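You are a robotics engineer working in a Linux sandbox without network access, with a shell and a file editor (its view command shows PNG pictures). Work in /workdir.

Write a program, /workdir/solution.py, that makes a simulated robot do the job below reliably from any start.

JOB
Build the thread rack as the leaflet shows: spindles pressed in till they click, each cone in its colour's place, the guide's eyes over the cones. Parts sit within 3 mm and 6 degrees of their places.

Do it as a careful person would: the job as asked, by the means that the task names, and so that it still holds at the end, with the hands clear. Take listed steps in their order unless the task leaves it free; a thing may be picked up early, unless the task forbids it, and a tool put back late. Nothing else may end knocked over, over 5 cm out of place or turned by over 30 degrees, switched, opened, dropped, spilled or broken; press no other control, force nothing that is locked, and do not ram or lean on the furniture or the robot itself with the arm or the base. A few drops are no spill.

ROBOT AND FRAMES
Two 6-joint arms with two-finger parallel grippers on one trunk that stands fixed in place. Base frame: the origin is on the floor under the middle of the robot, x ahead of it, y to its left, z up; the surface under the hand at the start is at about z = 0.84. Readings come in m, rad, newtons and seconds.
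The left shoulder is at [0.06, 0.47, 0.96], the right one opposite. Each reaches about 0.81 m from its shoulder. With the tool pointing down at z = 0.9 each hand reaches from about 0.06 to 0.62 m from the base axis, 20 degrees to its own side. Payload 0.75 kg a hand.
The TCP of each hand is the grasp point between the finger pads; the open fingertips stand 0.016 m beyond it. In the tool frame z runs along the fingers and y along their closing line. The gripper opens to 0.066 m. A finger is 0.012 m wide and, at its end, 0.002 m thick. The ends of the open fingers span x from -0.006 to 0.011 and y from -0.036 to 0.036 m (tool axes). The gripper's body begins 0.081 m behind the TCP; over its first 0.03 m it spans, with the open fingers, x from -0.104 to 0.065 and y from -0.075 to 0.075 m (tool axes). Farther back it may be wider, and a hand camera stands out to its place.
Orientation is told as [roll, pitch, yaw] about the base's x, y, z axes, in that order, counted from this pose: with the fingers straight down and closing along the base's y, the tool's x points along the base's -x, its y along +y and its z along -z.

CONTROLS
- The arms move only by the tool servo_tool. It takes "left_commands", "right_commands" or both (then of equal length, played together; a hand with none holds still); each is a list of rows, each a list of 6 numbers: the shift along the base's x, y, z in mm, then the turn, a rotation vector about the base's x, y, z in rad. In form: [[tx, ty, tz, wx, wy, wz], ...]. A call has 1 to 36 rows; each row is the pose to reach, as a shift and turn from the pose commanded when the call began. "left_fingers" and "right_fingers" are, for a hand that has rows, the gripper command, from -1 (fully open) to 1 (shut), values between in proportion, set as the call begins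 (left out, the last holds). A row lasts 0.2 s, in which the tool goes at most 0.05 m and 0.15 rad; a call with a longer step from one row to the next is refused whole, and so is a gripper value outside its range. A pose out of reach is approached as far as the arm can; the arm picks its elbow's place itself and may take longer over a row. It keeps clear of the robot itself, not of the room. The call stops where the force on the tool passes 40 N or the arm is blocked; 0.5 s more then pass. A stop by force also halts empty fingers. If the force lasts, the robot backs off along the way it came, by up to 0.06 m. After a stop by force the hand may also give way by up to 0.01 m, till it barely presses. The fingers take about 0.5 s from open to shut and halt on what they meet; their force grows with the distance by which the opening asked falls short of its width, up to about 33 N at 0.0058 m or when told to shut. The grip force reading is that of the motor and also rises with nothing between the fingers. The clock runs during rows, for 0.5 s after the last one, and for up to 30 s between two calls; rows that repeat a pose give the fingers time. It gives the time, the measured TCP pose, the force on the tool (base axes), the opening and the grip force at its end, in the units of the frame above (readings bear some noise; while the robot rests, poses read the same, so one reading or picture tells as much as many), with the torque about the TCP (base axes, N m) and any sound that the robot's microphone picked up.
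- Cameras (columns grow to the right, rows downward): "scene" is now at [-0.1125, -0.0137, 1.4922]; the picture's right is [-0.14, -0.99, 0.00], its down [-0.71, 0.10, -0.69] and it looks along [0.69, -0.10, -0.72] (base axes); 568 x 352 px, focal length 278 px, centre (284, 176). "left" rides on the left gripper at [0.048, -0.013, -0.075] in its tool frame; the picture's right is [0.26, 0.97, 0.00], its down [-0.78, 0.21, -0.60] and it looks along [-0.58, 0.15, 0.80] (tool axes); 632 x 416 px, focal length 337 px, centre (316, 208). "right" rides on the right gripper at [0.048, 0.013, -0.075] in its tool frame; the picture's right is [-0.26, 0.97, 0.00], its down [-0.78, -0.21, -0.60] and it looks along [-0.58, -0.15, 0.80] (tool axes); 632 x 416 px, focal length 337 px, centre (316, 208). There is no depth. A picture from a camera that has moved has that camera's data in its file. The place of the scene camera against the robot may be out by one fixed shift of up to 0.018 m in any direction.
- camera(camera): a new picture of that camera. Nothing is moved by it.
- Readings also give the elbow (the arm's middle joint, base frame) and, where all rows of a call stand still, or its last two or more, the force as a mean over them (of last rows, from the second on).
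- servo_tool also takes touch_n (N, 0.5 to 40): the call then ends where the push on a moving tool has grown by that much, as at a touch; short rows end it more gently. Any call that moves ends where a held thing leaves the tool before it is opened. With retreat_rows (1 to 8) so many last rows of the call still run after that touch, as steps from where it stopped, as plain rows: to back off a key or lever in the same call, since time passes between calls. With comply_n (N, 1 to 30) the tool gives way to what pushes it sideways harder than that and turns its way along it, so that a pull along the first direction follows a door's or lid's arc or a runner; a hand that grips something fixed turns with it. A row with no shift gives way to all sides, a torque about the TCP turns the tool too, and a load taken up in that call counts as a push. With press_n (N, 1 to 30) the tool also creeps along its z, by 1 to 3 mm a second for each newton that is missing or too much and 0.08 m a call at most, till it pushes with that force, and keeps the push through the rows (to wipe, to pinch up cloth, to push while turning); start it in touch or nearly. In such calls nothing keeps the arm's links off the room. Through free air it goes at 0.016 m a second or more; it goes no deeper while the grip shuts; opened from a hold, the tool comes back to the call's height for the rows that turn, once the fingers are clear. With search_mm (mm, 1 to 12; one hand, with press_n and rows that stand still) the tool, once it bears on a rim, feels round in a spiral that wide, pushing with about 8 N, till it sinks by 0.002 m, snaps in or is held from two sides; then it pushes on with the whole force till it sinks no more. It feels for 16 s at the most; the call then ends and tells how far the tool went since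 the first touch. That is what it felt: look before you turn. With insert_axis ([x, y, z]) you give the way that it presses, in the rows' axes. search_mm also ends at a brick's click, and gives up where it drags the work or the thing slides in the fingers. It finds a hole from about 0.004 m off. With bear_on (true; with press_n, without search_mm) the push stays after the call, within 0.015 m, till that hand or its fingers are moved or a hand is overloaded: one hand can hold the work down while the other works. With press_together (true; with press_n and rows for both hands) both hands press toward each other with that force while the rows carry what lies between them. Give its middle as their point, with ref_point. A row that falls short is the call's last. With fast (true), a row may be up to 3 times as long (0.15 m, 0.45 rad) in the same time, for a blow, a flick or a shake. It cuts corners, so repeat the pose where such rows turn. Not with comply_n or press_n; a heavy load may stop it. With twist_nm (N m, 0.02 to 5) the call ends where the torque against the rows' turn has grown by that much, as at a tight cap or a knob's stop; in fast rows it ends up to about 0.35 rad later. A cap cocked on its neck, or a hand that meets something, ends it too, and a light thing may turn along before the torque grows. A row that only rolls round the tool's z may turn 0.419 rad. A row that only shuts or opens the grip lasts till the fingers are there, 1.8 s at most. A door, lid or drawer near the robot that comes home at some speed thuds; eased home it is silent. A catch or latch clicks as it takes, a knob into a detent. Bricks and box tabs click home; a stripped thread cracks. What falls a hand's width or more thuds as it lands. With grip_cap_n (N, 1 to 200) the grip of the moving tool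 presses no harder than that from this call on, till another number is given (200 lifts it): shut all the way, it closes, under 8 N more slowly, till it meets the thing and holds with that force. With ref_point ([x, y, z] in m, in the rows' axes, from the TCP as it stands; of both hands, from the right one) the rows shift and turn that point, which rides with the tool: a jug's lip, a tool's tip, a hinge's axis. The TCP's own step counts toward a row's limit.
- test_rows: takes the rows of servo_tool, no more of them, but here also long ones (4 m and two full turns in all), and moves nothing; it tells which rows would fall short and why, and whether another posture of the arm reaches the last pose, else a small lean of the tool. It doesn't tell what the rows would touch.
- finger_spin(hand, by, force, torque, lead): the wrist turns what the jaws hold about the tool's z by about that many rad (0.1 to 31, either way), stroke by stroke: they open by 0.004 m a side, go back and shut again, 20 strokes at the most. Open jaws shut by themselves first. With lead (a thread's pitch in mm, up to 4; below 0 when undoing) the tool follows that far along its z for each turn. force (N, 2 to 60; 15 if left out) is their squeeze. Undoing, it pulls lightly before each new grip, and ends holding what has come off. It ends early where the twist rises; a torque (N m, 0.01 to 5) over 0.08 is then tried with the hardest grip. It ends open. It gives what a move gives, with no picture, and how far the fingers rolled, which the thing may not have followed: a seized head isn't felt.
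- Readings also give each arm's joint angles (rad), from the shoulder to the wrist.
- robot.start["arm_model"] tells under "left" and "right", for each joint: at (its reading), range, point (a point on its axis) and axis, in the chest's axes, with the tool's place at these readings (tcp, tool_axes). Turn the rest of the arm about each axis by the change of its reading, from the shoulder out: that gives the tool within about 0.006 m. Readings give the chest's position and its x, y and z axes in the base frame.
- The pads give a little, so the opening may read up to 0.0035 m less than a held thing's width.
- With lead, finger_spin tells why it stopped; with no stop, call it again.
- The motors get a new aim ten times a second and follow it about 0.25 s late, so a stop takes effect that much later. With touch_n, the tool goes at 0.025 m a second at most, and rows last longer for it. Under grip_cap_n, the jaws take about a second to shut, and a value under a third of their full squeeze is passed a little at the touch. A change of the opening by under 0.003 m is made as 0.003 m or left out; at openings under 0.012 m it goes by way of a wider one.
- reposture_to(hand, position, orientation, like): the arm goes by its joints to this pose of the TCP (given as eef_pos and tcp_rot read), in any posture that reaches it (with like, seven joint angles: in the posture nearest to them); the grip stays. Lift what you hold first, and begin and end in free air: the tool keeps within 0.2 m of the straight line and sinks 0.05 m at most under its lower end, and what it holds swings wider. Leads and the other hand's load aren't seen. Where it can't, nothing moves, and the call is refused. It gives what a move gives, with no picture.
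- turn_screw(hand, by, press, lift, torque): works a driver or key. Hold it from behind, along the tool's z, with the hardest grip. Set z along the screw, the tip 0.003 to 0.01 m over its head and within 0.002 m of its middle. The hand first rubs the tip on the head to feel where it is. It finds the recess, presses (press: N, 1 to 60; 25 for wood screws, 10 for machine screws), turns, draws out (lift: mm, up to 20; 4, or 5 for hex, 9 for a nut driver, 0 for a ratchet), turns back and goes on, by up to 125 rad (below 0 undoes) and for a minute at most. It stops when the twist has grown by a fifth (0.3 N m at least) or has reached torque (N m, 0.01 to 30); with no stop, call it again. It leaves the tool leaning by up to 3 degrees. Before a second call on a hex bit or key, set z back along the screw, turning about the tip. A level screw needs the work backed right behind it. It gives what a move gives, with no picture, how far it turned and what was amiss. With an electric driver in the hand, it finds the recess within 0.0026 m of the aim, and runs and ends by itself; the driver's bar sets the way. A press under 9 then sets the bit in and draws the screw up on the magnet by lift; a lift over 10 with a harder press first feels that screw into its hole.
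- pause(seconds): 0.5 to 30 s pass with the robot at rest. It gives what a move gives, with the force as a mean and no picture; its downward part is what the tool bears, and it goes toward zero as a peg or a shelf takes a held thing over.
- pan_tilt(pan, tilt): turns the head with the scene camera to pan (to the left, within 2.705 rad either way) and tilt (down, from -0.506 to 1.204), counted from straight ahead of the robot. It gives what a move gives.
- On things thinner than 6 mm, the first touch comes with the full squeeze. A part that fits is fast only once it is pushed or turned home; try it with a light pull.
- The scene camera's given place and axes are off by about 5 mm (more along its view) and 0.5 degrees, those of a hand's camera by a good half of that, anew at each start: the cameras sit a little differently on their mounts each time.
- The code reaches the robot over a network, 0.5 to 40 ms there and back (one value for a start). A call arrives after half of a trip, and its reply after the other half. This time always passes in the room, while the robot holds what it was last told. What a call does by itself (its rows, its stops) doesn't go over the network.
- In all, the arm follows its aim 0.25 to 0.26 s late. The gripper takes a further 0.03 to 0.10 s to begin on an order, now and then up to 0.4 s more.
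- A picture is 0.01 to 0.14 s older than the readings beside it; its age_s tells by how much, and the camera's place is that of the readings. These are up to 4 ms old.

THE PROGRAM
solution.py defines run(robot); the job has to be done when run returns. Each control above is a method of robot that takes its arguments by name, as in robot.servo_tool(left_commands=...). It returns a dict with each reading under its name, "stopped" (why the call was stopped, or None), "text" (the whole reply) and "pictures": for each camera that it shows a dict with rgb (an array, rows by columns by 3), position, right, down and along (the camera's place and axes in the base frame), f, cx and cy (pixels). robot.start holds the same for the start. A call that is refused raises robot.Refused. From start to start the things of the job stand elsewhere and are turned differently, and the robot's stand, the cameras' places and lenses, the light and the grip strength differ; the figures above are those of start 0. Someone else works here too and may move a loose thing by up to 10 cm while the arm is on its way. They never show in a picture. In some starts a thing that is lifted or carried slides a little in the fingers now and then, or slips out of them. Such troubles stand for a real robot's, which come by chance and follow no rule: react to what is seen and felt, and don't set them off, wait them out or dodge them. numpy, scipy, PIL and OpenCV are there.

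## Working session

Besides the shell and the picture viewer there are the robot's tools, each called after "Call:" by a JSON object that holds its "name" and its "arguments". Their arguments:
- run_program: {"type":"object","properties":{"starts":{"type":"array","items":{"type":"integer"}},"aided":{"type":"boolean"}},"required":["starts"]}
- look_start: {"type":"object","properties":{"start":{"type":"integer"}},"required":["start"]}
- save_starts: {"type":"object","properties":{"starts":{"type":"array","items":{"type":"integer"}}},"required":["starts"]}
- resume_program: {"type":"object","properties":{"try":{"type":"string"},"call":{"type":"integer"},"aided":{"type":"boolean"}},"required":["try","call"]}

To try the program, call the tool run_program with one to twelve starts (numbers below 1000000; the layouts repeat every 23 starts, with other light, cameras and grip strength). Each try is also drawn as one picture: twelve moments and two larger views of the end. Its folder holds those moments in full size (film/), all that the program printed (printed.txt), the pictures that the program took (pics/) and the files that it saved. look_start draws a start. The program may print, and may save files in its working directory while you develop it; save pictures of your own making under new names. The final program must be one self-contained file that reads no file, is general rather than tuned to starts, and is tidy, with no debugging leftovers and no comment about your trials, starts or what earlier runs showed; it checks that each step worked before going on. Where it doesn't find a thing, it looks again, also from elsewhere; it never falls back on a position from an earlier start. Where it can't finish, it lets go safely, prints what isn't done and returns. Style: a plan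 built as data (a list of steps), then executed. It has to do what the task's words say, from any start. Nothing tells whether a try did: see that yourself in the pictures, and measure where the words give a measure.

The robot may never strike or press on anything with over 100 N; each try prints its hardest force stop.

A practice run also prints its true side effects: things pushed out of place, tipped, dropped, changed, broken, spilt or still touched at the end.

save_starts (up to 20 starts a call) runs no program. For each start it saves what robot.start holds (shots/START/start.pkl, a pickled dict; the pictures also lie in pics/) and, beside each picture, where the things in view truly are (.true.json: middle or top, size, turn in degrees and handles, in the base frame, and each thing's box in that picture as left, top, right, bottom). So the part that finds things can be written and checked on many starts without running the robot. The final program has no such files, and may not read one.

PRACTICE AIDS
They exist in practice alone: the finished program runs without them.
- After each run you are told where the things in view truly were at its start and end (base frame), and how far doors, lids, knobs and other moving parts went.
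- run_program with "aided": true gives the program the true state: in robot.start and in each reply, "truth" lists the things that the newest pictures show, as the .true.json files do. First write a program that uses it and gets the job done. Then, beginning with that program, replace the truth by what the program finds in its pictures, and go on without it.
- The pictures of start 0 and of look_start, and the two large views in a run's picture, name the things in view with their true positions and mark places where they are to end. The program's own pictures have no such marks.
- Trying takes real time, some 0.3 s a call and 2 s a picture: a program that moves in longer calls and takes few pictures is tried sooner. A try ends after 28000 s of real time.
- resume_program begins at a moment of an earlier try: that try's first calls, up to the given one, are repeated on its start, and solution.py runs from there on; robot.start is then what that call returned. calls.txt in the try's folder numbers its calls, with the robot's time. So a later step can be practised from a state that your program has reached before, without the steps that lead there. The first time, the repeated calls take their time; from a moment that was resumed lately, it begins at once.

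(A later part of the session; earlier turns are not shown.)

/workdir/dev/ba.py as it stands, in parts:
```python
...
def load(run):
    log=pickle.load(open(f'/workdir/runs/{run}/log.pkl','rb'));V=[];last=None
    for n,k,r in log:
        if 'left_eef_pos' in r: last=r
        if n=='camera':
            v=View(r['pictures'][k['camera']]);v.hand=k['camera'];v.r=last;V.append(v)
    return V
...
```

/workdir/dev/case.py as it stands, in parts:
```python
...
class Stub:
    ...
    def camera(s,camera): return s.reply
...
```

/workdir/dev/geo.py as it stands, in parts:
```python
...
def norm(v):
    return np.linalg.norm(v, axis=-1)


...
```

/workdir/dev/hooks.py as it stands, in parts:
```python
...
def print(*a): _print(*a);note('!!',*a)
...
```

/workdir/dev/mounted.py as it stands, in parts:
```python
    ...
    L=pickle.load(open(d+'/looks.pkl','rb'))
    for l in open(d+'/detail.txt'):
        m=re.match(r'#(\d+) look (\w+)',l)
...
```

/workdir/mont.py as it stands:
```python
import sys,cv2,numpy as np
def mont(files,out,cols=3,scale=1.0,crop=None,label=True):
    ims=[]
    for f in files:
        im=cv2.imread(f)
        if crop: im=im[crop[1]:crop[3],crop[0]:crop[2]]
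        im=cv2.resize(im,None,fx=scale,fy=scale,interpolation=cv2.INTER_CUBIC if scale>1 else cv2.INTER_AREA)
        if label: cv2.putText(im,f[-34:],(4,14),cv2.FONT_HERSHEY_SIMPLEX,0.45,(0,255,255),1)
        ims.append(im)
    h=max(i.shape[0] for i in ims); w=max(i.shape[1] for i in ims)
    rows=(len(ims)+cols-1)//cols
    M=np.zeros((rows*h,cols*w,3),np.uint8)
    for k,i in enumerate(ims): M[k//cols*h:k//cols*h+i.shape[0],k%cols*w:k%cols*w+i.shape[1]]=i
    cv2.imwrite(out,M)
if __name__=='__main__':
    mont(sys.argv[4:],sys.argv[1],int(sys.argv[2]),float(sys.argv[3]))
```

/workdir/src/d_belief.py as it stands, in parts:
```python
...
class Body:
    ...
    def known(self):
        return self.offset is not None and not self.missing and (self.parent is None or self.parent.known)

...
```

Call:
{"name": "resume_program", "arguments": {"try": "046_start150", "call": 489, "aided": true}}

```text
start 150: the program ran to its end; ended at 1001 s after 3 calls; force stops 0; side effects: ts red on the floor; picture: runs/048_start150/film.png
truly, at the start (base frame, m): cone pad middle [0.4, 0.166, 0.855], turned -51.0 degrees; cone holder middle [0.369, -0.353, 0.869], turned -5.0 degrees; cone pad middle [0.307, 0.094, 0.855], turned -26.0 degrees; cone holder middle [0.432, -0.358, 0.869], turned -71.0 degrees; cone pad middle [0.614, 0.147, 0.854], turned -141.0 degrees; cone holder middle [0.552, -0.359, 0.869], turned -168.0 degrees; cone of thread middle [0.555, -0.47, 0.904], turned -90.0 degrees; cone of thread middle [0.316, -0.46, 0.904], turned -76.0 degrees; cone of thread middle [0.345, -0.643, 0.862], turned -159.0 degrees; square mast middle [0.51, 0.135, 0.951], turned -90.0 degrees; thread guide middle [0.374, -0.19, 0.862], turned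 -90.0 degrees; spindle middle [0.365, -0.01, 0.896], turned -90.0 degrees; spindle middle [0.46, -0.01, 0.896], turned -90.0 degrees; spindle middle [0.555, -0.01, 0.896], turned -90.0 degrees; thread kit board middle [0.46, -0.19, 0.86], turned -90.0 degrees; thread rack base middle [0.525, -0.19, 0.873], turned -90.0 degrees
truly, at the end (base frame, m): cone pad middle [0.503, -0.191, 0.873], turned -112.0 degrees; cone pad middle [0.504, -0.275, 0.873], turned 94.0 degrees; cone holder middle [0.504, -0.191, 0.896], turned -82.0 degrees; cone pad middle [0.504, -0.105, 0.873], turned -151.0 degrees; cone holder middle [0.504, -0.276, 0.896], turned -98.0 degrees; cone of thread middle [0.319, -0.367, 0.874], turned 165.0 degrees; cone of thread middle [0.316, -0.46, 0.904], turned -76.0 degrees; cone of thread middle [0.345, -0.643, 0.862], turned -159.0 degrees; square mast middle [0.51, 0.135, 0.951], turned -90.0 degrees; thread guide middle [0.374, -0.19, 0.862], turned -90.0 degrees; spindle middle [0.503, -0.275, 0.899], turned 9.0 degrees; spindle middle [0.503, -0.19, 0.899], turned -124.0 degrees; thread kit board middle [0.46, -0.19, 0.86], turned -90.0 degrees; thread rack base middle [0.525, -0.191, 0.873], turned -90.0 degrees; leaflet middle [0.78, -0.189, 0.973], turned -93.0 degrees
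t 1000.6
left_eef_pos [0.4382, -0.1845, 1.0123]
left_tcp_rot [-0.058, 1.51, 2.344]
left_force [-0.8, 0.9, 0.6]
right_eef_pos [0.5526, -0.5147, 0.9489]
right_tcp_rot [-0.078, 0.864, -1.66]
right_force [1.3, -0.7, 2.5]
right_wrist_torque [0.11, 0.05, -0.03]
right_gripper_width 0.0659
right_joint angles [-0.379, 0.712, 0.0, 1.094, 0.791, 1.705, 1.199]
stopped None
heard None
t: 1000.6
left_eef_pos: [0.4382, -0.1845, 1.0123]
left_tcp_rot: [-0.058, 1.51, 2.344]
left_force: [-0.8, 0.9, 0.6]
left_wrist_torque: [0.0, -0.01, 0.04]
left_gripper_width: 0.0659
left_finger_force: 0.0
left_joint angles: [1.154, 0.932, 0.0, 0.862, -1.915, 0.44, -1.173]
left_elbow: [0.172, 0.217, 1.091]
right_eef_pos: [0.5526, -0.5147, 0.9489]
right_tcp_rot: [-0.078, 0.864, -1.66]
right_force: [1.3, -0.7, 2.5]
right_wrist_torque: [0.11, 0.05, -0.03]
right_gripper_width: 0.0659
right_finger_force: 0.0
right_joint angles: [-0.379, 0.712, 0.0, 1.094, 0.791, 1.705, 1.199]
right_elbow: [0.2842, -0.5591, 1.148]
right joints allow a turn about the tool's z of: [1.745, -4.189]
chest position: [0.0001, -0.0001, 0.9602]
chest axes: [[1.0, 0.0, 0.0], [0.0, 1.0, 0.0], [0.0, 0.0, 1.0]]
head pan, tilt: [-0.099, 0.902]
cone pad [0.503, -0.191, 0.873] tilt 0
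cone holder [0.503, -0.106, 0.896] tilt 0
cone pad [0.504, -0.275, 0.873] tilt 0
cone holder [0.504, -0.191, 0.896] tilt 0
cone pad [0.504, -0.105, 0.873] tilt 0
cone holder [0.504, -0.276, 0.896] tilt 0
cone of thread [0.326, -0.369, 0.874] tilt 96
cone of thread [0.316, -0.46, 0.904] tilt 0
cone of thread [0.345, -0.643, 0.862] tilt 95
square mast [0.51, 0.135, 0.951] tilt 0
thread guide [0.374, -0.19, 0.862] tilt 0
spindle [0.503, -0.275, 0.899] tilt 0
spindle [0.503, -0.19, 0.899] tilt 0
thread kit board [0.46, -0.19, 0.86] tilt 0
thread rack base [0.525, -0.191, 0.873] tilt 0
leaflet [0.78, -0.189, 0.973] tilt 0
cone of thread [0.323, -0.368, 0.874] tilt 96
cone of thread [0.32, -0.367, 0.874] tilt 96
```

```bash
cd /workdir; ls runs/047_start150/film runs/047_start150/pics runs/048_start150/film; tail -8 runs/048_start150/calls.txt
```

```text
runs/047_start150/film:
00_0s.png
01_47s.png
02_82s.png
03_142s.png
04_197s.png
05_246s.png
06_316s.png
07_393s.png
08_491s.png
09_706s.png
10_879s.png
11_998s.png

runs/047_start150/pics:
536_scene.json
536_scene.png
537_left.json
537_left.png
538_right.json
538_right.png

runs/048_start150/film:
00_991s.png
01_991s.png
02_991s.png
03_1001s.png
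04_1001s.png
05_1001s.png
06_1001s.png
07_1001s.png
08_1001s.png
09_1001s.png
10_1001s.png
11_1001s.png
485 989.4 s camera
486 990.0 s camera
487 990.9 s camera
488 997.9 s servo_tool
489 1000.6 s servo_tool
490 1000.6 s camera
491 1000.7 s camera
492 1000.7 s camera
```

```bash
cd /workdir; ls -d runs/*/log.pkl | awk -F/ '{print $2}' | tr '\n' ' '; echo; grep -H "> grasp.*False" runs/*/detail.txt | sed 's/detail.txt//' | tail -40; df -h . | tail -1
```

```text
004_start0 005_start0 006_start0 008_start0 009_start0 010_start0 012_start0 013_start0 014_start0 015_start0 016_start0 017_start0 018_start0 019_start0 021_start1 021_start10 022_start1 023_start0 024_start0 026_start29 027_start25 027_start30 027_start31 027_start35 027_start43 027_start52 028_start29 029_start29 030_start37 030_start41 031_start56 032_start41 033_start68 034_start60 034_start61 034_start64 034_start66 034_start69 034_start70 034_start71 034_start73 034_start77 034_start81 034_start91 034_start98 035_start66 035_start70 035_start73 035_start77 036_start119 036_start72 036_start74 036_start76 036_start78 036_start80 036_start82 036_start86 036_start88 036_start90 036_start93 036_start96 037_start119 037_start60 037_start61 037_start64 037_start66 037_start71 037_start74 037_start77 037_start82 037_start86 037_start96 037_start98 038_start64 040_start128 041_start123 041_start128 041_start60 041_start71 042_start123 042_start128 042_start60 042_start71 043_start123 043_start128 043_start132 043_start133 043_start134 043_start135 043_start136 043_start137 043_start138 043_start139 043_start140 043_start141 044_start141 045_start141 
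runs/030_start43/:  > grasp #958 16.8s False mast w 34.1 F 0
runs/030_start43/:  > grasp #964 14.2s False mast w 34.1 F 0
runs/030_start43/:  > grasp #969 18.5s False mast w 34.1 F 0
runs/030_start43/:  > grasp #974 17.0s False mast w 34.1 F 0
runs/030_start43/:  > grasp #979 16.9s False mast w 34.1 F 0
runs/030_start43/:  > grasp #984 17.4s False mast w 34.1 F 0
runs/030_start43/:  > grasp #989 18.1s False mast w 34.1 F 0
runs/030_start43/:  > grasp #994 21.0s False mast w 34.1 F 0
runs/030_start43/:  > grasp #999 18.8s False mast w 34.1 F 0
runs/030_start43/:  > grasp #1004 19.3s False mast w 34.1 F 0
runs/030_start43/:  > grasp #1009 18.9s False mast w 34.1 F 0
runs/031_start43/:  > grasp #517 20.6s False red cone w 65.9 F 0
runs/031_start46/:  > grasp #242 51.4s False pad w 65.9 F 0
runs/031_start47/:  > grasp #564 19.7s False yellow cone w 65.5 F 0
runs/031_start47/:  > grasp #576 31.6s False yellow cone w 65.5 F 0
runs/031_start47/:  > grasp #853 11.1s False mast w 33.9 F 0
runs/031_start47/:  > grasp #859 36.0s False mast w 33.5 F 0
runs/031_start47/:  > grasp #863 22.3s False mast w 33.9 F 0
runs/031_start49/:  > grasp #214 39.4s False pad w 66.1 F 0
runs/031_start49/:  > grasp #219 17.2s False pad w 66.1 F 0
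runs/031_start50/:  > grasp #236 55.6s False pad w 66.0 F 0
runs/031_start50/:  > grasp #391 32.6s False pad w 66.0 F 0
runs/031_start50/:  > grasp #396 32.2s False pad w 66.0 F 0
runs/031_start50/:  > grasp #404 23.3s False pad w 66.0 F 0
runs/031_start50/:  > grasp #411 35.1s False pad w 66.0 F 0
runs/031_start50/:  > grasp #418 46.9s False pad w 66.0 F 0
runs/031_start50/:  > grasp #423 32.5s False pad w 66.0 F 0
runs/031_start50/:  > grasp #428 47.3s False pad w 66.0 F 0
runs/031_start65/:  > grasp #240 56.4s False pad w 65.5 F 0
runs/033_start48/:  > grasp #72 30.5s False spindle w 31.6 F 0
runs/033_start53/:  > grasp #604 35.9s False red cone w 66.0 F 0
runs/033_start58/:  > grasp #330 18.9s False holder w 55.6 F 0
runs/033_start68/:  > grasp #140 109.6s False spindle w 32.0 F 0
runs/034_start77/:  > grasp #257 49.2s False pad w 65.8 F 0
runs/036_start119/:  > grasp #121 28.4s False spindle w 31.7 F 0
runs/036_start74/:  > grasp #413 23.6s False holder w 56.0 F 0
runs/036_start88/:  > grasp #263 102.1s False pad w 66.0 F 0
runs/043_start123/:  > grasp #276 21.4s False pad w 65.9 F 0
runs/043_start128/:  > grasp #471 46.6s False holder w 56.1 F 0
runs/043_start134/:  > grasp #429 38.1s False holder w 56.0 F 0
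/dev/vda        252G   15G   68G  18% /
```

```bash
cd /workdir; export OMP_NUM_THREADS=1 OPENBLAS_NUM_THREADS=1; cat > dev/moves.py <<'E'
import pickle,glob,numpy as np,sys
np.set_printoptions(precision=3,suppress=True)
for f in sorted(glob.glob('runs/03[4-7]_*/log.pkl')+glob.glob('runs/043_*/log.pkl')):
    L=pickle.load(open(f,'rb'));prev={};tcp=[]
    for i,(n,k,r) in enumerate(L):
        if 'left_eef_pos' in r: tcp.append((i,np.array(r['left_eef_pos']),np.array(r['right_eef_pos']),r['left_gripper_width'],r['right_gripper_width']))
        for x in r.get('truth') or []:
            key=x.get('id') or x.get('key') or x.get('body')
            if key is None:
                print(x);sys.exit()
            c=np.array(x['centre'])
            if key in prev:
                j,c0=prev[key]
                d=np.linalg.norm((c-c0)[:2])
                ds=[min(np.linalg.norm(t[1]-c0),np.linalg.norm(t[2]-c0)) for t in tcp if t[0]>=j]
                if d>0.012 and abs(c[2]-c0[2])<0.02 and c0[2]<0.96 and ds and min(ds)>0.03 and 'cone' in x['name']+'cone':
                    allds=[min(np.linalg.norm(t[1]-c0),np.linalg.norm(t[2]-c0)) for t in tcp if t[0]<=j]
                    print(f.split('/')[1],key,j,i,c0,c-c0,'tilt',x.get('tilt'),'dist',np.array(ds[-5:]),'min before %.3f'%min(allds))
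            prev[key]=(i,c)
E
timeout 500 python3 dev/moves.py | head -60
```

```text
{'name': 'cone pad', 'centre': [0.499, 0.237, 0.855], 'size': [0.056, 0.056, 0.009], 'yaw': 14.0, 'tilt': 0, 'foot_top_z': [0.851, 0.86]}
```

```bash
cd /workdir; export OMP_NUM_THREADS=1 OPENBLAS_NUM_THREADS=1; cat > dev/moves.py <<'E'
import pickle,glob,numpy as np,sys
np.set_printoptions(precision=3,suppress=True,linewidth=200)
for f in sorted(glob.glob('runs/03[4-7]_*/log.pkl')+glob.glob('runs/043_*/log.pkl')):
    L=pickle.load(open(f,'rb'));known={};tcp=[]
    for i,(n,k,r) in enumerate(L):
        if 'left_eef_pos' in r: tcp.append((i,np.array(r['left_eef_pos']),np.array(r['right_eef_pos']),r['left_gripper_width'],r['right_gripper_width']))
        T=r.get('truth') or []
        for x in T:
            c=np.array(x['centre']);K=known.setdefault(x['name'],[])
            near=[e for e in K if np.linalg.norm(e[1]-c)<0.008]
            if near: near[0][0]=i;near[0][1]=c;continue
            if i>35 and c[2]<0.96:
                hand=min(np.linalg.norm(tcp[-1][1]-c),np.linalg.norm(tcp[-1][2]-c))
                gone=[e for e in K if e[0]<i and i-e[0]<14 and abs(e[1][2]-c[2])<0.02 and np.linalg.norm(e[1]-c)<0.13 and not any(y['name']==x['name'] and np.linalg.norm(np.array(y['centre'])-e[1])<0.008 for y in T)]
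                for j,c0 in gone:
                    ds=[min(np.linalg.norm(t[1]-c0),np.linalg.norm(t[2]-c0)) for t in tcp if t[0]>=j]
                    if min(ds)>0.035 and hand>0.03 and not any(y['name']==x['name'] and np.linalg.norm(np.array(y['centre'])-c0)<0.008 for _,_,q in L[i:i+12] for y in q.get('truth') or []):
                        allds=[min(np.linalg.norm(t[1]-c0),np.linalg.norm(t[2]-c0)) for t in tcp if t[0]<=j]
                        print(f.split('/')[1],x['name'],j,i,c0,c-c0,'tilt',x.get('tilt'),'dist',np.array(ds[-6:]),'min before %.3f'%min(allds))
            K.append([i,c])
E
timeout 550 python3 dev/moves.py | head -60
```

```text
034_start60 thread guide 749 750 [ 0.424 -0.039  0.895] [-0.034  0.034 -0.012] tilt 1 dist [0.041] min before 0.013
034_start64 cone pad 318 319 [ 0.502 -0.175  0.873] [-0.007 -0.007  0.002] tilt 0 dist [0.164 0.164] min before 0.013
034_start66 thread guide 796 797 [ 0.424 -0.041  0.895] [-0.033  0.036 -0.013] tilt 1 dist [0.055] min before 0.019
034_start70 cone holder 194 195 [ 0.463 -0.227  0.869] [ 0.017 -0.001  0.   ] tilt 0 dist [0.335 0.335] min before 0.118
034_start70 square mast 665 671 [0.51  0.285 0.951] [ 0.011 -0.05  -0.004] tilt 72 dist [0.074 0.085 0.093 0.102 0.123 0.071] min before 0.074
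034_start70 square mast 666 671 [0.509 0.285 0.962] [ 0.012 -0.05  -0.015] tilt 72 dist [0.074 0.082 0.091 0.112 0.066] min before 0.064
034_start77 cone pad 254 255 [0.591 0.358 0.845] [ 0.061  0.062 -0.001] tilt 0 dist [0.041] min before 0.079
034_start77 square mast 702 703 [ 0.486 -0.006  0.857] [-0.001  0.001  0.009] tilt 90 dist [0.084 0.088] min before 0.069
034_start77 thread guide 804 805 [ 0.39  -0.003  0.862] [0.001 0.001 0.008] tilt 0 dist [0.064 0.067] min before 0.028
034_start98 thread guide 347 348 [ 0.374 -0.09   0.862] [0.03  0.038 0.   ] tilt 0 dist [0.144] min before 0.111
035_start66 spindle 127 128 [0.51  0.14  0.937] [ 0.002 -0.001  0.008] tilt 1 dist [0.039] min before 0.009
035_start77 spindle 41 42 [0.51  0.14  0.896] [0.    0.    0.008] tilt 1 dist [0.036 0.044] min before 0.036
035_start77 spindle 41 43 [0.51  0.14  0.896] [0.    0.    0.018] tilt 1 dist [0.036 0.044 0.053] min before 0.036
035_start77 spindle 42 43 [0.51  0.14  0.904] [0.   0.   0.01] tilt 1 dist [0.036 0.046] min before 0.029
036_start72 thread guide 793 794 [ 0.424 -0.04   0.895] [ 0.002  0.047 -0.014] tilt 1 dist [0.045] min before 0.020
036_start72 thread guide 812 813 [0.427 0.007 0.862] [-0.001  0.001  0.008] tilt 0 dist [0.061 0.062] min before 0.029
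036_start74 cone holder 410 411 [ 0.325 -0.241  0.869] [0.073 0.01  0.   ] tilt 0 dist [0.169 0.066] min before 0.157
036_start76 thread guide 771 772 [ 0.391 -0.004  0.874] [-0.001  0.001  0.019] tilt 0 dist [0.061 0.067] min before 0.019
036_start96 square mast 673 674 [0.56  0.335 0.951] [0.    0.    0.008] tilt 0 dist [0.072 0.08 ] min before 0.071
036_start96 square mast 673 679 [0.56  0.335 0.951] [ 0.025 -0.05   0.008] tilt 72 dist [0.072 0.08  0.09  0.098 0.122 0.076] min before 0.071
036_start96 square mast 674 679 [0.56  0.335 0.959] [ 0.025 -0.05   0.   ] tilt 72 dist [0.072 0.082 0.091 0.114 0.072] min before 0.063
036_start96 square mast 675 679 [0.56  0.335 0.969] [ 0.025 -0.05  -0.01 ] tilt 72 dist [0.073 0.081 0.104 0.067] min before 0.054
036_start96 square mast 676 679 [0.56  0.335 0.978] [ 0.025 -0.05  -0.019] tilt 72 dist [0.072 0.095 0.065] min before 0.045
037_start96 thread guide 73 74 [0.42  0.047 0.862] [ 0.012 -0.028  0.   ] tilt 0 dist [0.101 0.08 ] min before 0.084
043_start123 cone pad 273 274 [0.591 0.358 0.844] [0.05  0.046 0.   ] tilt 0 dist [0.079] min before 0.227
043_start128 cone holder 466 467 [ 0.402 -0.252  0.869] [-0.006 -0.008  0.   ] tilt 0 dist [0.069] min before 0.074
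043_start128 cone holder 468 469 [ 0.392 -0.266  0.869] [-0.035 -0.051  0.   ] tilt 0 dist [0.038] min before 0.060
043_start134 cone holder 426 427 [ 0.46  -0.38   0.869] [-0.053  0.015  0.   ] tilt 0 dist [0.17  0.066] min before 0.084
043_start134 cone holder 426 429 [ 0.46  -0.38   0.869] [-0.093  0.025  0.   ] tilt 0 dist [0.17  0.066 0.068] min before 0.084
043_start134 cone holder 428 429 [ 0.402 -0.364  0.869] [-0.035  0.009  0.   ] tilt 0 dist [0.1] min before 0.031
043_start135 square mast 372 373 [0.56  0.285 0.951] [0.    0.001 0.008] tilt 0 dist [0.09  0.098] min before 0.089
043_start135 thread guide 901 902 [ 0.428 -0.039  0.894] [-0.038  0.035 -0.013] tilt 0 dist [0.056] min before 0.017
043_start135 thread guide 925 926 [ 0.39  -0.004  0.862] [0.    0.    0.012] tilt 0 dist [0.063 0.065] min before 0.032
043_start141 cone pad 355 356 [ 0.553 -0.124  0.873] [0.    0.012 0.001] tilt 0 dist [0.175 0.182] min before 0.020Traceback (most recent call last):
  File "/workdir/dev/moves.py", line 17, in <module>
    if min(ds)>0.035 and hand>0.03 and not any(y['name']==x['name'] and np.linalg.norm(np.array(y['centre'])-c0)<0.008 for _,_,q in L[i:i+12] for y in q.get('truth') or []):
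       ~~~^^^^
ValueError: min() iterable argument is empty
```

Call:
{"name": "resume_program", "arguments": {"try": "046_start147", "call": 447, "aided": true}}

```text
start 147: the program ran to its end; ended at 951 s after 3 calls; force stops 0; side effects: ts holder1 is still touched; picture: runs/049_start147/film.png
truly, at the start (base frame, m): cone pad middle [0.454, 0.262, 0.855], turned -102.0 degrees; cone holder middle [0.365, -0.28, 0.869], turned -90.0 degrees; cone pad middle [0.354, 0.272, 0.855], turned -147.0 degrees; cone holder middle [0.52, -0.28, 0.869], turned -34.0 degrees; cone pad middle [0.578, 0.244, 0.855], turned 33.0 degrees; cone holder middle [0.59, -0.274, 0.869], turned 88.0 degrees; cone of thread middle [0.414, -0.349, 0.904], turned 78.0 degrees; cone of thread middle [0.318, -0.359, 0.904], turned 7.0 degrees; cone of thread middle [0.317, -0.531, 0.863], turned 4.0 degrees; square mast middle [0.51, 0.235, 0.951], turned -90.0 degrees; thread guide middle [0.374, -0.09, 0.862], turned -90.0 degrees; spindle middle [0.365, 0.09, 0.896], turned -90.0 degrees; spindle middle [0.46, 0.09, 0.896], turned -90.0 degrees; spindle middle [0.555, 0.09, 0.896], turned -90.0 degrees; thread kit board middle [0.46, -0.09, 0.86], turned -90.0 degrees; thread rack base middle [0.525, -0.09, 0.873], turned -90.0 degrees
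truly, at the end (base frame, m): cone pad middle [0.503, -0.09, 0.873], turned 29.0 degrees; cone holder middle [0.503, -0.005, 0.923], turned 21.0 degrees; cone pad middle [0.503, -0.175, 0.873], turned 37.0 degrees; cone holder middle [0.52, -0.28, 0.869], turned -34.0 degrees; cone pad middle [0.503, -0.005, 0.873], turned 114.0 degrees; cone holder middle [0.59, -0.274, 0.869], turned 88.0 degrees; cone of thread middle [0.414, -0.349, 0.904], turned 78.0 degrees; cone of thread middle [0.318, -0.359, 0.904], turned 7.0 degrees; cone of thread middle [0.317, -0.531, 0.863], turned 4.0 degrees; square mast middle [0.51, 0.235, 0.951], turned -90.0 degrees; thread guide middle [0.374, -0.09, 0.862], turned -90.0 degrees; spindle middle [0.503, -0.175, 0.899], turned -118.0 degrees; spindle middle [0.503, -0.09, 0.899], turned -153.0 degrees; spindle middle [0.503, -0.005, 0.899], turned -83.0 degrees; thread rack base middle [0.525, -0.09, 0.873], turned -90.0 degrees; thread kit board middle [0.46, -0.09, 0.86], turned -90.0 degrees
t 950.9
left_eef_pos [0.4373, 0.1472, 1.0015]
left_tcp_rot [-2.937, 1.466, -0.879]
left_force [-1.2, -0.7, 0.2]
right_eef_pos [0.4991, -0.0142, 0.9303]
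right_tcp_rot [-0.061, 0.628, -3.06]
right_force [1.7, 3.5, 3.3]
right_wrist_torque [-0.14, 0.08, 0.03]
right_gripper_width 0.0322
right_joint angles [0.93, 0.737, 0.0, 1.005, -0.508, 0.97, -2.114]
stopped None
heard None
t: 950.9
left_eef_pos: [0.4373, 0.1472, 1.0015]
left_tcp_rot: [-2.937, 1.466, -0.879]
left_force: [-1.2, -0.7, 0.2]
left_wrist_torque: [0.02, -0.02, -0.02]
left_gripper_width: 0.066
left_finger_force: 0.1
left_joint angles: [0.476, 0.312, 0.0, 2.22, 2.478, 1.178, 0.34]
left_elbow: [0.192, 0.4019, 1.2271]
right_eef_pos: [0.4991, -0.0142, 0.9303]
right_tcp_rot: [-0.061, 0.628, -3.06]
right_force: [1.7, 3.5, 3.3]
right_wrist_torque: [-0.14, 0.08, 0.03]
right_gripper_width: 0.0322
right_finger_force: 29.3
right_joint angles: [0.93, 0.737, 0.0, 1.005, -0.508, 0.97, -2.114]
right_elbow: [0.2069, -0.273, 1.1421]
right joints allow a turn about the tool's z of: [5.061, -0.873]
chest position: [0.0, 0.0001, 0.9599]
chest axes: [[1.0, 0.0, 0.0], [0.0, 1.0, 0.0], [0.0, 0.0, 1.0]]
head pan, tilt: [-0.099, 0.901]
cone pad [0.503, -0.09, 0.873] tilt 0
cone holder [0.503, -0.005, 0.923] tilt 0
cone pad [0.503, -0.175, 0.873] tilt 0
cone holder [0.52, -0.28, 0.869] tilt 0
cone pad [0.503, -0.005, 0.873] tilt 0
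cone holder [0.59, -0.274, 0.869] tilt 0
cone of thread [0.414, -0.349, 0.904] tilt 0
cone of thread [0.318, -0.359, 0.904] tilt 0
cone of thread [0.317, -0.531, 0.863] tilt 96
square mast [0.51, 0.235, 0.951] tilt 0
thread guide [0.374, -0.09, 0.862] tilt 0
spindle [0.503, -0.175, 0.899] tilt 0
thread rack base [0.525, -0.09, 0.873] tilt 0
thread kit board [0.46, -0.09, 0.86] tilt 0
leaflet [0.762, -0.072, 0.973] tilt 0
spindle [0.503, -0.09, 0.899] tilt 0
spindle [0.503, -0.005, 0.899] tilt 0
```

```bash
ls /workdir/runs/049*/pics
```

```text
498_scene.json
498_scene.png
499_left.json
499_left.png
500_right.json
500_right.png
```

```bash
cd /workdir; head -3 solution.py; ls runs | tail -3
```

```text
import numpy as np
def show(r):
    for k in ('t','left_eef_pos','left_tcp_rot','left_force','right_eef_pos','right_tcp_rot','right_force','right_wrist_torque','right_gripper_width','right_joint angles','stopped','heard'):
047_start150
048_start150
049_start147
```

Call:
{"name": "resume_program", "arguments": {"try": "046_start147", "call": 448, "aided": true}}

```text
start 147: the program ran to its end; ended at 952 s after 3 calls; force stops 1, the hardest at 40 N; side effects: ts base tipped; ts holder1 is still touched; picture: runs/050_start147/film.png
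truly, at the start (base frame, m): cone pad middle [0.454, 0.262, 0.855], turned -102.0 degrees; cone holder middle [0.365, -0.28, 0.869], turned -90.0 degrees; cone pad middle [0.354, 0.272, 0.855], turned -147.0 degrees; cone holder middle [0.52, -0.28, 0.869], turned -34.0 degrees; cone pad middle [0.578, 0.244, 0.855], turned 33.0 degrees; cone holder middle [0.59, -0.274, 0.869], turned 88.0 degrees; cone of thread middle [0.414, -0.349, 0.904], turned 78.0 degrees; cone of thread middle [0.318, -0.359, 0.904], turned 7.0 degrees; cone of thread middle [0.317, -0.531, 0.863], turned 4.0 degrees; square mast middle [0.51, 0.235, 0.951], turned -90.0 degrees; thread guide middle [0.374, -0.09, 0.862], turned -90.0 degrees; spindle middle [0.365, 0.09, 0.896], turned -90.0 degrees; spindle middle [0.46, 0.09, 0.896], turned -90.0 degrees; spindle middle [0.555, 0.09, 0.896], turned -90.0 degrees; thread kit board middle [0.46, -0.09, 0.86], turned -90.0 degrees; thread rack base middle [0.525, -0.09, 0.873], turned -90.0 degrees
truly, at the end (base frame, m): cone pad middle [0.44, -0.119, 0.925], turned 71.0 degrees; cone holder middle [0.447, -0.024, 0.964], turned 69.0 degrees; cone pad middle [0.471, -0.198, 0.925], turned 29.0 degrees; cone holder middle [0.52, -0.281, 0.869], turned -34.0 degrees; cone pad middle [0.409, -0.039, 0.925], turned -126.0 degrees; cone holder middle [0.59, -0.275, 0.869], turned 88.0 degrees; cone of thread middle [0.415, -0.349, 0.904], turned 78.0 degrees; cone of thread middle [0.319, -0.356, 0.904], turned 7.0 degrees; cone of thread middle [0.317, -0.531, 0.863], turned 4.0 degrees; square mast middle [0.511, 0.234, 0.951], turned -90.0 degrees; thread guide middle [0.374, -0.09, 0.862], turned -90.0 degrees; spindle middle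 [0.426, -0.033, 0.944], turned -64.0 degrees; thread kit board middle [0.461, -0.091, 0.86], turned -90.0 degrees; thread rack base middle [0.453, -0.113, 0.91], turned -69.0 degrees; leaflet middle [0.762, -0.072, 0.973], turned -90.0 degrees
t 951.7
left_eef_pos [0.437, 0.1468, 1.0017]
left_tcp_rot [-2.937, 1.466, -0.881]
left_force [-0.6, -0.9, -1.1]
right_eef_pos [0.5082, -0.0241, 0.9338]
right_tcp_rot [-0.044, 0.649, -3.074]
right_force [-1.9, -1.5, 5.9]
right_wrist_torque [-0.05, -0.09, 0.4]
right_gripper_width 0.0183
right_joint angles [0.918, 0.731, 0.0, 1.009, -0.539, 0.976, -2.096]
stopped stopped in row 1 (right hand): the force on the tool passed its limit at 40 N (the readings are from after the stop); the commanded pose is now the measured one
heard None
t: 951.7
left_eef_pos: [0.437, 0.1468, 1.0017]
left_tcp_rot: [-2.937, 1.466, -0.881]
left_force: [-0.6, -0.9, -1.1]
left_wrist_torque: [-0.07, -0.09, -0.05]
left_gripper_width: 0.066
left_finger_force: 0.1
left_joint angles: [0.478, 0.312, 0.0, 2.22, 2.478, 1.178, 0.34]
left_elbow: [0.192, 0.4019, 1.2271]
right_eef_pos: [0.5082, -0.0241, 0.9338]
right_tcp_rot: [-0.044, 0.649, -3.074]
right_force: [-1.9, -1.5, 5.9]
right_wrist_torque: [-0.05, -0.09, 0.4]
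right_gripper_width: 0.0183
right_finger_force: 29.3
right_joint angles: [0.918, 0.731, 0.0, 1.009, -0.539, 0.976, -2.096]
right_elbow: [0.2089, -0.276, 1.1431]
right joints allow a turn about the tool's z of: [5.061, -0.873]
chest position: [-0.0001, 0.0001, 0.9599]
chest axes: [[1.0, 0.0, 0.0001], [0.0, 1.0, 0.0001], [-0.0001, -0.0001, 1.0]]
head pan, tilt: [-0.099, 0.901]
stops so far: 1, the hardest at 40 N
stopped in row 1 (right han
cone pad [0.44, -0.119, 0.926] tilt 47
cone holder [0.447, -0.024, 0.964] tilt 48
cone pad [0.471, -0.198, 0.925] tilt 47
cone holder [0.52, -0.281, 0.869] tilt 0
cone pad [0.409, -0.039, 0.926] tilt 47
cone holder [0.59, -0.275, 0.869] tilt 0
cone of thread [0.415, -0.349, 0.904] tilt 0
cone of thread [0.319, -0.356, 0.904] tilt 0
cone of thread [0.317, -0.531, 0.863] tilt 96
square mast [0.511, 0.234, 0.951] tilt 0
thread guide [0.374, -0.09, 0.862] tilt 0
spindle [0.488, -0.191, 0.944] tilt 47
spindle [0.457, -0.112, 0.944] tilt 47
spindle [0.426, -0.033, 0.944] tilt 47
thread kit board [0.461, -0.091, 0.86] tilt 0
thread rack base [0.453, -0.113, 0.91] tilt 47
cone pad [0.409, -0.039, 0.925] tilt 47
leaflet [0.762, -0.072, 0.973] tilt 0
cone pad [0.44, -0.119, 0.925] tilt 47
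```

```bash
cd /workdir; python3 mont.py v/a.png 2 1.0 runs/049_start147/pics/*left.png runs/049_start147/pics/*right.png runs/050_start147/pics/*left.png runs/050_start147/pics/*right.png
```

```text
(no output)
```

View /workdir/v/a.png

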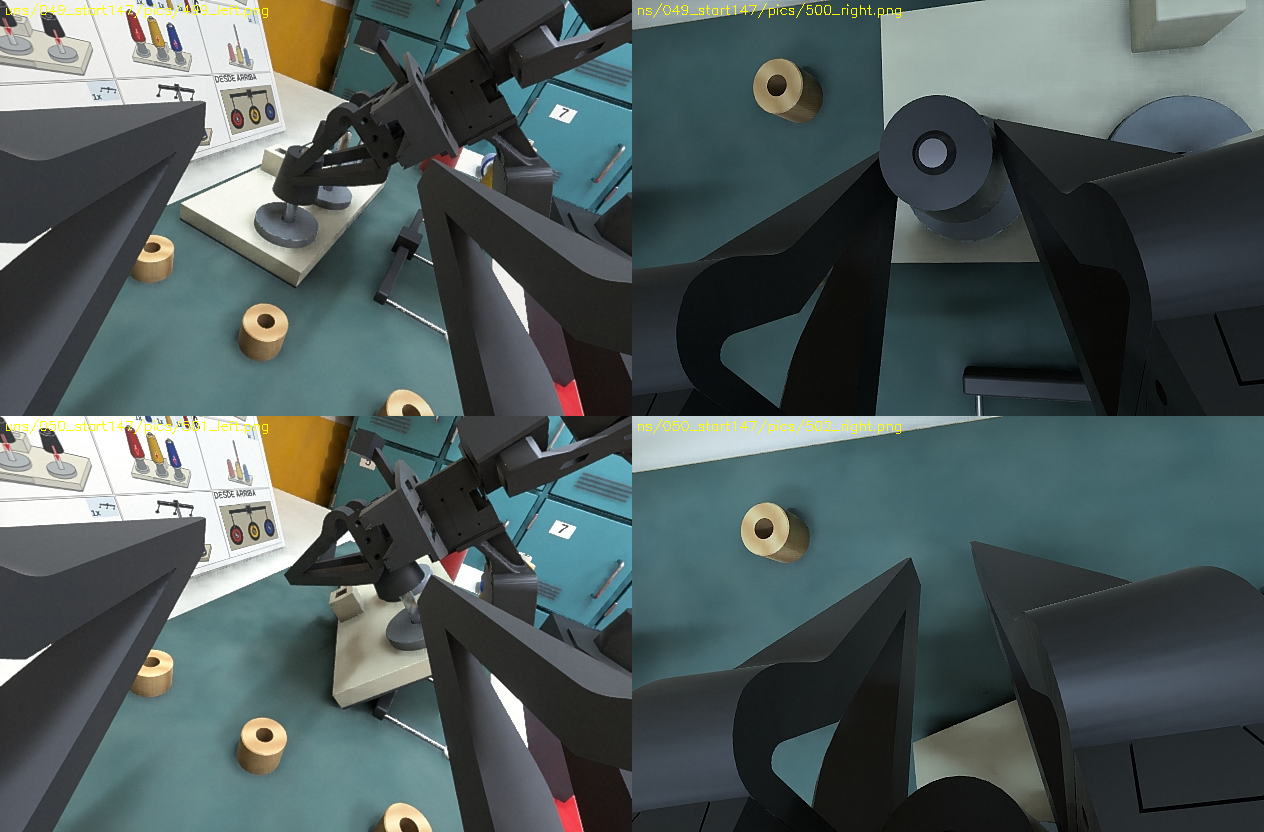

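```bash
cd /workdir; cat > solution.py <<'E'
def run(robot):
    for i in range(4):
        r=robot.servo_tool(right_commands=[[0,0,-6.4,0,0,0]])
        print(r['t'],r['right_eef_pos'],r['right_force'],r['right_gripper_width'],r['stopped'])
        if r['stopped']: break
    r=robot.camera(camera='left')
    for x in r['truth']:
        if x['name'] in('cone holder','thread rack base'): print(x['name'],x['centre'],x['tilt'])
E
```

```text
(no output)
```

Call:
{"name": "resume_program", "arguments": {"try": "046_start147", "call": 447, "aided": true}}

```text
start 147: the program ran to its end; ended at 954 s after 5 calls; force stops 0; side effects: ts holder1 is still touched; ts holder1 does not stay where it was left; picture: runs/051_start147/film.png
truly, at the start (base frame, m): cone pad middle [0.454, 0.262, 0.855], turned -102.0 degrees; cone holder middle [0.365, -0.28, 0.869], turned -90.0 degrees; cone pad middle [0.354, 0.272, 0.855], turned -147.0 degrees; cone holder middle [0.52, -0.28, 0.869], turned -34.0 degrees; cone pad middle [0.578, 0.244, 0.855], turned 33.0 degrees; cone holder middle [0.59, -0.274, 0.869], turned 88.0 degrees; cone of thread middle [0.414, -0.349, 0.904], turned 78.0 degrees; cone of thread middle [0.318, -0.359, 0.904], turned 7.0 degrees; cone of thread middle [0.317, -0.531, 0.863], turned 4.0 degrees; square mast middle [0.51, 0.235, 0.951], turned -90.0 degrees; thread guide middle [0.374, -0.09, 0.862], turned -90.0 degrees; spindle middle [0.365, 0.09, 0.896], turned -90.0 degrees; spindle middle [0.46, 0.09, 0.896], turned -90.0 degrees; spindle middle [0.555, 0.09, 0.896], turned -90.0 degrees; thread kit board middle [0.46, -0.09, 0.86], turned -90.0 degrees; thread rack base middle [0.525, -0.09, 0.873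], turned -90.0 degrees
truly, at the end (base frame, m): cone pad middle [0.503, -0.09, 0.873], turned 29.0 degrees; cone holder middle [0.503, -0.004, 0.903], turned 23.0 degrees; cone pad middle [0.503, -0.175, 0.873], turned 37.0 degrees; cone pad middle [0.503, -0.005, 0.873], turned 114.0 degrees; cone holder middle [0.59, -0.274, 0.869], turned 88.0 degrees; cone of thread middle [0.414, -0.349, 0.904], turned 78.0 degrees; cone of thread middle [0.318, -0.359, 0.904], turned 7.0 degrees; cone of thread middle [0.317, -0.531, 0.863], turned 4.0 degrees; square mast middle [0.51, 0.235, 0.951], turned -90.0 degrees; thread guide middle [0.374, -0.09, 0.862], turned -90.0 degrees; spindle middle [0.503, -0.09, 0.899], turned -153.0 degrees; spindle middle [0.503, -0.005, 0.899], turned -83.0 degrees; thread rack base middle [0.525, -0.09, 0.873], turned -90.0 degrees; thread kit board middle [0.46, -0.09, 0.86], turned -90.0 degrees; leaflet middle [0.762, -0.072, 0.973], turned -90.0 degrees
951.7 [0.4993, -0.0141, 0.9277] [-0.4, 0.8, 3.5] 0.0319 None
952.4 [0.4992, -0.0143, 0.9223] [1.7, 1.0, 2.9] 0.0319 None
953.1 [0.4991, -0.0141, 0.9168] [1.7, 0.2, 3.0] 0.0319 None
953.9 [0.4989, -0.0144, 0.9106] [0.5, 0.7, 2.6] 0.0319 None
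cone holder [0.503, -0.004, 0.903] 1
cone holder [0.52, -0.28, 0.869] 0
cone holder [0.59, -0.274, 0.869] 0
thread rack base [0.525, -0.09, 0.873] 0
```

```bash
cd /workdir; cp bak/solution046.py solution.py; sed -n '/^#346\|^#35[0-9]/p' runs/043_start141/detail.txt | cut -c1-260; grep -n "== call\|> \|!!" runs/043_start141/detail.txt | sed -n 20,50p | cut -c1-160
```

```text
#357 look right 1.2s bas95/164[4 -4 0] pad83/105[5 -3 0] pad89/98[5 -3 0] spi75/78[4 -4 0] spi74/85[5 -3 0] gui90/243[5 -3 0] fin63/34 fin98/66 fin93/73 fin92/76 
#358 look left 8.6s bas75/139[4 -4 0] pad69/47[5 -3 0] pad92/107[5 -3 1] spi75/107[5 -3 0] gui70/230[5 -3 0] fin98/76 fin92/74 
#359 look head 15.1s boa96/106 bas91/122[4 -4 0] red88/84[4 -4 0] blu89/86[4 -3 0] pad85/37[4 -3 1] pad37/17[3 -15 -1] pad94/42[5 -3 1] hol91/17[4 -3 0] hol90/26[5 -3 0] spi85/18[4 -4 0] spi83/28[4 -4 0] spi88/30[5 -3 0] gui89/52[5 -3 0] mas71/16[6 -3 0] 
107:  > push #128 4.1s 8 [-2.   0.5  0.2] F [-2.3  2.7  3.6] 
109:  > push #129 3.7s 11 [-1.1 -0.5 -0.8] F [-8.6  9.2 11.5] snap
110:  > push #130 3.7s 4 [-1.3 -0.4 -0.9] F [ 7.1 -5.9  3.9] snap
113:  > leave_in_seat #134 53.8s 
114:== call 134 t=316 spindle middle [-0.  -0.   0.1]
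116:  > plan_legs #135 1.3s spindle L40/36(1.2)
123:  > grasp #147 49.0s True spindle w 8.6 F 33
127:  > plan_legs #151 0.1s spindle L40/36(0.5)
128:  > watch #156 6.6s right
136:  > refit_held 2mm/1deg [5 -4 0] 02mm0.75
147:  > refit_held 2mm/1deg [5 -4 0] 02mm0.68
148:  > enter #173 414.0s rel [-0.7  1.   4. ] tilt [ 0.1  1.1 -0. ] sd [0.5 2.1 1.3]
150:  > push #175 4.2s 8 [-1.1  1.5 -1.3] F [ 9.  -6.1  2.8] 
152:  > push #176 4.2s 11 [ 0.1  1.1 -2.2] F [-8.2  7.3 11.5] snap
153:  > push #177 3.5s 4 [-0.1  1.  -2.3] F [ 2.2 -0.6  3. ] snap
156:  > leave_in_seat #181 41.7s 
157:== call 181 t=472 spindle left [0.  0.  0.1]
159:  > plan_legs #182 55.6s pad R45/5(7.4)*
169:  > grasp #196 46.3s True pad w 52.7 F 32
173:  > plan_legs #200 0.1s pad R45/5(0.6)*
174:  > watch #203 5.6s left
195:  > enter #223 133.6s rel [-0.2 -0.6 58.6] tilt [-0.3 -0.2  0. ] sd [0.3 0.2 0.2]
200:  > leave_in_seat #229 12.9s 
201:== call 229 t=575 pad right [ 0.3  0.3 -0.5]
203:  > plan_legs #230 16.1s pad L50/5(7.7)*
210:  > grasp #241 57.7s True pad w 51.8 F 32
214:  > plan_legs #245 0.1s pad L51/5(3.8)*
215:  > watch #251 29.1s right
240:  > refit_held 0mm/1deg [4 -3 0] 00mm0.82
247:  > refit_held 1mm/1deg [5 -3 0] 01mm0.79
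260:  > enter #293 223.8s rel [-0.5 -0.2 61.4] tilt [-0.4  0.4  0. ] sd [0.5 0.2 0.2]
```

```bash
cd /workdir; for r in 031_start43:517 033_start53:604 031_start47:564; do d=${r%:*}; n=${r#*:}; echo == $d; grep -n "" runs/$d/detail.txt | awk -v n=$n '/> grasp/ && $0 ~ "#"n" " {print NR}' | while read l; do sed -n "$((l-5)),$((l+9))p" runs/$d/detail.txt | grep -v "step " | cut -c1-230; done; ls runs/$d | head -5; done
```

```text
== 031_start43
#513 look right 18.9s boa94/14 bas63/124[-1 2 0] pad77/42[-1 1 0] pad81/85[-1 1 1] hol87/132[-1 2 0] spi67/75[-1 2 1] gui51/250[-1 2 1] mas80/88[-1 6 0] fin94/76 fin94/78 
== call 513 t=1001 holder right [ 0.3  0.4 -0.2]
#514 look head 10.7s boa96/139 bas83/171[-1 2 0] red94/25[-1 1 0] yel90/108[-1 2 0] blu82/117[-1 3 1] pad91/41[-1 1 1] pad93/40[-1 1 1] pad89/37[-1 2 0] hol87/42[-1 2 0] hol70/34[-1 1 0] hol83/42[-1 2 0] spi72/21[-1 2 1] spi56/22[
  > plan_legs #514 0.2s red cone R60/62(1.6)
#516 look right 6.1s boa97/58 bas76/22[15 10 0] red15/226[41 -29  0] yel89/52[-1 2 0] gui65/98[-1 2 0] mas21/18[-1 6 0] fin95/73 fin96/76 LOST: red cone
  > grasp #517 20.6s False red cone w 65.9 F 0
#520 look head 4.0s boa95/187 bas87/187 red85/90[1 1 0] yel90/109[-1 2 0] blu83/117[-1 3 1] pad90/40[0 1 1] pad93/40[-1 1 1] pad86/24[-2 2 -3] hol83/40[-1 2 0] hol79/38[-1 1 0] hol82/42[-1 2 0] spi76/23[-1 2 1] spi66/22[-1 2 0] sp
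  > search #520 11.4s 
  > plan_legs #520 0.1s red cone R60/62(1.6)
#522 look right 0.8s boa97/55 bas98/31[-1 2 0] red83/223[-2 2 0] yel88/108[-1 2 0] gui84/37[-1 2 0] fin97/73 fin96/76 
#524 look right 1.0s boa98/21 bas85/54[-1 2 0] red80/265[-1 2 0] yel91/37[-1 2 0] gui79/64[-1 2 0] fin96/73 fin97/76 
  > grasp #528 20.7s True red cone w 44.6 F 28
calls.txt
detail.txt
film.png
looks.pkl
o0011.jpg
== 033_start53
  > leave_in_seat #597 46.5s 
== call 597 t=1203 holder right [ 0.4 -0.4 -0.2]
#598 look head 11.5s boa98/103 bas85/86[-5 2 0] yel87/97[-4 1 0] blu92/39[-4 1 0] pad95/40[-5 1 1] pad94/39[-5 2 1] hol95/22[-4 1 0] hol96/23[-5 2 0] gui88/138[-5 2 0] mas95/26[-5 2 0] 
  > plan_legs #598 0.1s red cone R60/62(1.5)
#603 look right 11.4s boa99/50 bas88/60[-5 2 0] red10/254 yel91/36[-4 1 0] blu86/228[-4 1 0] gui70/66[-5 2 0] fin96/77 fin92/78 LOST: red cone
  > grasp #604 35.9s False red cone w 66.0 F 0
#608 look head 12.6s boa94/173 bas88/183 red90/89[-4 1 0] yel86/107[-4 1 0] blu89/98[-4 1 0] pad94/40[-5 1 1] pad95/39[-4 1 1] pad95/41[-5 2 1] hol88/32[-4 1 0] hol90/39[-5 2 0] hol86/32[-4 1 0] spi82/18[-4 2 0] spi84/15[-5 2 0] s
  > search #608 21.6s 
  > plan_legs #608 1.1s red cone R60/62(3.4)
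#610 look right 2.0s boa87/41 bas89/93[-5 2 0] red85/264[-4 1 0] pad82/65[-4 1 1] hol93/109[-4 1 0] gui81/255[-5 2 0] fin96/77 fin99/78 
#612 look right 1.5s boa74/29 bas89/94[-4 2 0] red85/267[-4 1 0] pad69/33[-4 1 1] pad77/72[-4 1 1] hol99/13[-4 1 0] hol95/137[-4 1 0] spi78/17[-4 2 0] gui79/306[-5 2 0] fin97/77 fin98/78 
calls.txt
detail.txt
film.png
looks.pkl
o0011.jpg
== 031_start47
!! yellow cone, middle: the right arm was stopped: stopped in row 9 (right hand): the held thing left the tool; the commanded pose is now the measured one
  > recover #560 3.8s 
#561 look head 3.9s boa95/148 bas86/191[0 1 0] red89/107[0 1 0] yel85/105[5 1 -3] blu85/104[0 2 0] pad77/36[0 2 1] pad93/44[1 1 1] pad89/37[0 2 0] hol81/36[1 2 0] hol87/42[0 2 0] spi78/19[0 1 0] spi77/18[0 1 0] gui87/150[0 2 0] ma
  > plan_legs #561 0.7s yellow cone R50/62(2.6)
#563 look right 5.8s boa87/54 bas78/43[0 1 0] yel30/236[3 -2 -3] blu93/121[0 2 0] pad70/47[0 2 0] gui90/63[0 2 -1] fin90/74 fin94/76 LOST: yellow cone
  > grasp #564 19.7s False yellow cone w 65.5 F 0
#568 look head 8.0s boa95/183 bas86/191 red89/107[0 1 0] yel85/105[5 0 -3] blu89/103[0 2 0] pad78/36[0 2 1] pad92/43[0 1 1] pad92/37[0 2 0] hol82/36[1 2 0] hol86/42[0 2 0] spi78/19[0 1 0] spi77/18[0 1 0] gui86/153[0 2 -1] mas91/11
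#570 look right 2.3s boa94/82 bas73/199[0 1 0] yel67/265[2 1 -2] blu89/21[0 2 0] pad92/42[1 1 1] pad91/76[0 2 0] hol90/120[0 2 0] spi63/44[0 1 0] gui64/272[0 2 0] fin97/74 fin97/76 
  > search #570 30.8s 
  > plan_legs #570 0.6s yellow cone R50/62(2.0)
#573 look right 5.8s boa88/56 bas79/42[0 1 0] yel45/234[2 -1 -2] blu93/130[0 2 0] pad71/43[0 2 0] gui93/63[0 2 0] fin91/74 fin96/76 
#575 look right 6.1s boa92/38 bas78/21[0 1 0] yel37/250[2 0 -2] blu95/107[0 2 0] gui87/66[0 2 0] fin95/74 fin98/76 LOST: yellow cone
  > grasp #576 31.6s False yellow cone w 65.5 F 0
#578 look head 6.8s boa95/184 bas86/191 red89/108[0 1 0] yel88/106[4 1 -2] blu89/103[0 2 0] pad78/35[0 2 1] pad92/44[0 1 1] pad92/37[0 2 0] hol81/36[1 1 0] hol86/42[0 2 0] spi79/19[0 1 0] spi74/19[0 1 0] gui88/157[0 2 0] mas89/112
#580 look right 7.5s boa93/81 bas70/197[0 1 0] yel85/260[1 2 -1] blu90/19[0 2 0] pad91/40[1 1 1] pad90/78[0 2 0] hol90/122[1 1 0] spi76/40[0 1 0] gui61/278[0 2 0] fin97/74 fin95/76 
calls.txt
detail.txt
film.png
looks.pkl
o0010.jpg
```

```bash
cd /workdir; export OMP_NUM_THREADS=1; python3 - <<'E'
import pickle,numpy as np
from scipy.spatial.transform import Rotation as R
np.set_printoptions(precision=3,suppress=True,linewidth=200)
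ev=[('034_start77',255,[0.591,0.358,0.845],[.061,.062]),('036_start74',411,[0.325,-0.241,0.869],[.073,.01]),('043_start123',274,[0.591,0.358,0.844],[.05,.046]),('043_start128',467,[0.402,-0.252,0.869],[-.045,-.065]),('043_start134',427,[0.46,-0.38,0.869],[-.093,.025]),('037_start96',74,[0.42,0.047,0.862],[.012,-.028]),('034_start98',348,[0.374,-0.09,0.862],[.03,.038])]
for d,i,c,m in ev:
    L=pickle.load(open(f'runs/{d}/log.pkl','rb'))
    for j in (i-2,i-1,i):
        r=L[j][2]
        if 'left_eef_pos' not in r: continue
        s=min(('left','right'),key=lambda s:np.linalg.norm(np.array(L[i][2][s+'_eef_pos'])-c))
        z=(R.from_euler('xyz',r[s+'_tcp_rot']).as_matrix()@np.diag([-1,1,-1]))[:,2]
        p=np.array(r[s+'_eef_pos'])-c
        ang=lambda v:np.degrees((np.arctan2(m[1],m[0])-np.arctan2(v[1],v[0])+np.pi)%(2*np.pi)-np.pi)
        print(d,j,L[j][0],s,'tcp rel',p,'z',z,'slide vs tcp side %.0f vs palm side %.0f'%(ang(p),ang(p-.1*z)))
E
```

```text
034_start77 253 servo_tool left tcp rel [-0.015  0.055  0.054] z [ 0.311 -0.661 -0.683] slide vs tcp side -60 vs palm side -65
034_start77 255 servo_tool left tcp rel [-0.004  0.031  0.026] z [ 0.311 -0.654 -0.689] slide vs tcp side -52 vs palm side -65
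036_start74 410 servo_tool right tcp rel [0.047 0.12  0.109] z [-0.554  0.232 -0.8  ] slide vs tcp side -61 vs palm side -36
036_start74 411 servo_tool right tcp rel [-0.006  0.041  0.051] z [-0.041 -0.54  -0.841] slide vs tcp side -91 vs palm side -83
043_start123 274 servo_tool left tcp rel [-0.014  0.057  0.053] z [ 0.314 -0.661 -0.682] slide vs tcp side -61 vs palm side -68
043_start128 467 servo_tool right tcp rel [0.003 0.032 0.061] z [ 0.015 -0.522 -0.853] slide vs tcp side 151 vs palm side 146
043_start134 426 servo_tool right tcp rel [0.036 0.093 0.137] z [-0.004 -0.257 -0.966] slide vs tcp side 96 vs palm side 92
043_start134 427 servo_tool right tcp rel [0.021 0.012 0.061] z [-0.241 -0.161 -0.957] slide vs tcp side 134 vs palm side 133
037_start96 72 servo_tool left tcp rel [ 0.111 -0.075  0.095] z [ 0.389 -0.675 -0.626] slide vs tcp side -33 vs palm side -61
037_start96 73 servo_tool left tcp rel [ 0.068 -0.034  0.066] z [ 0.307 -0.408 -0.86 ] slide vs tcp side -40 vs palm side -77
037_start96 74 servo_tool left tcp rel [0.051 0.036 0.05 ] z [ 0.362  0.003 -0.932] slide vs tcp side -102 vs palm side -134
034_start98 348 servo_tool right tcp rel [-0.049 -0.111  0.078] z [-0.345  0.312 -0.885] slide vs tcp side 166 vs palm side 148
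```

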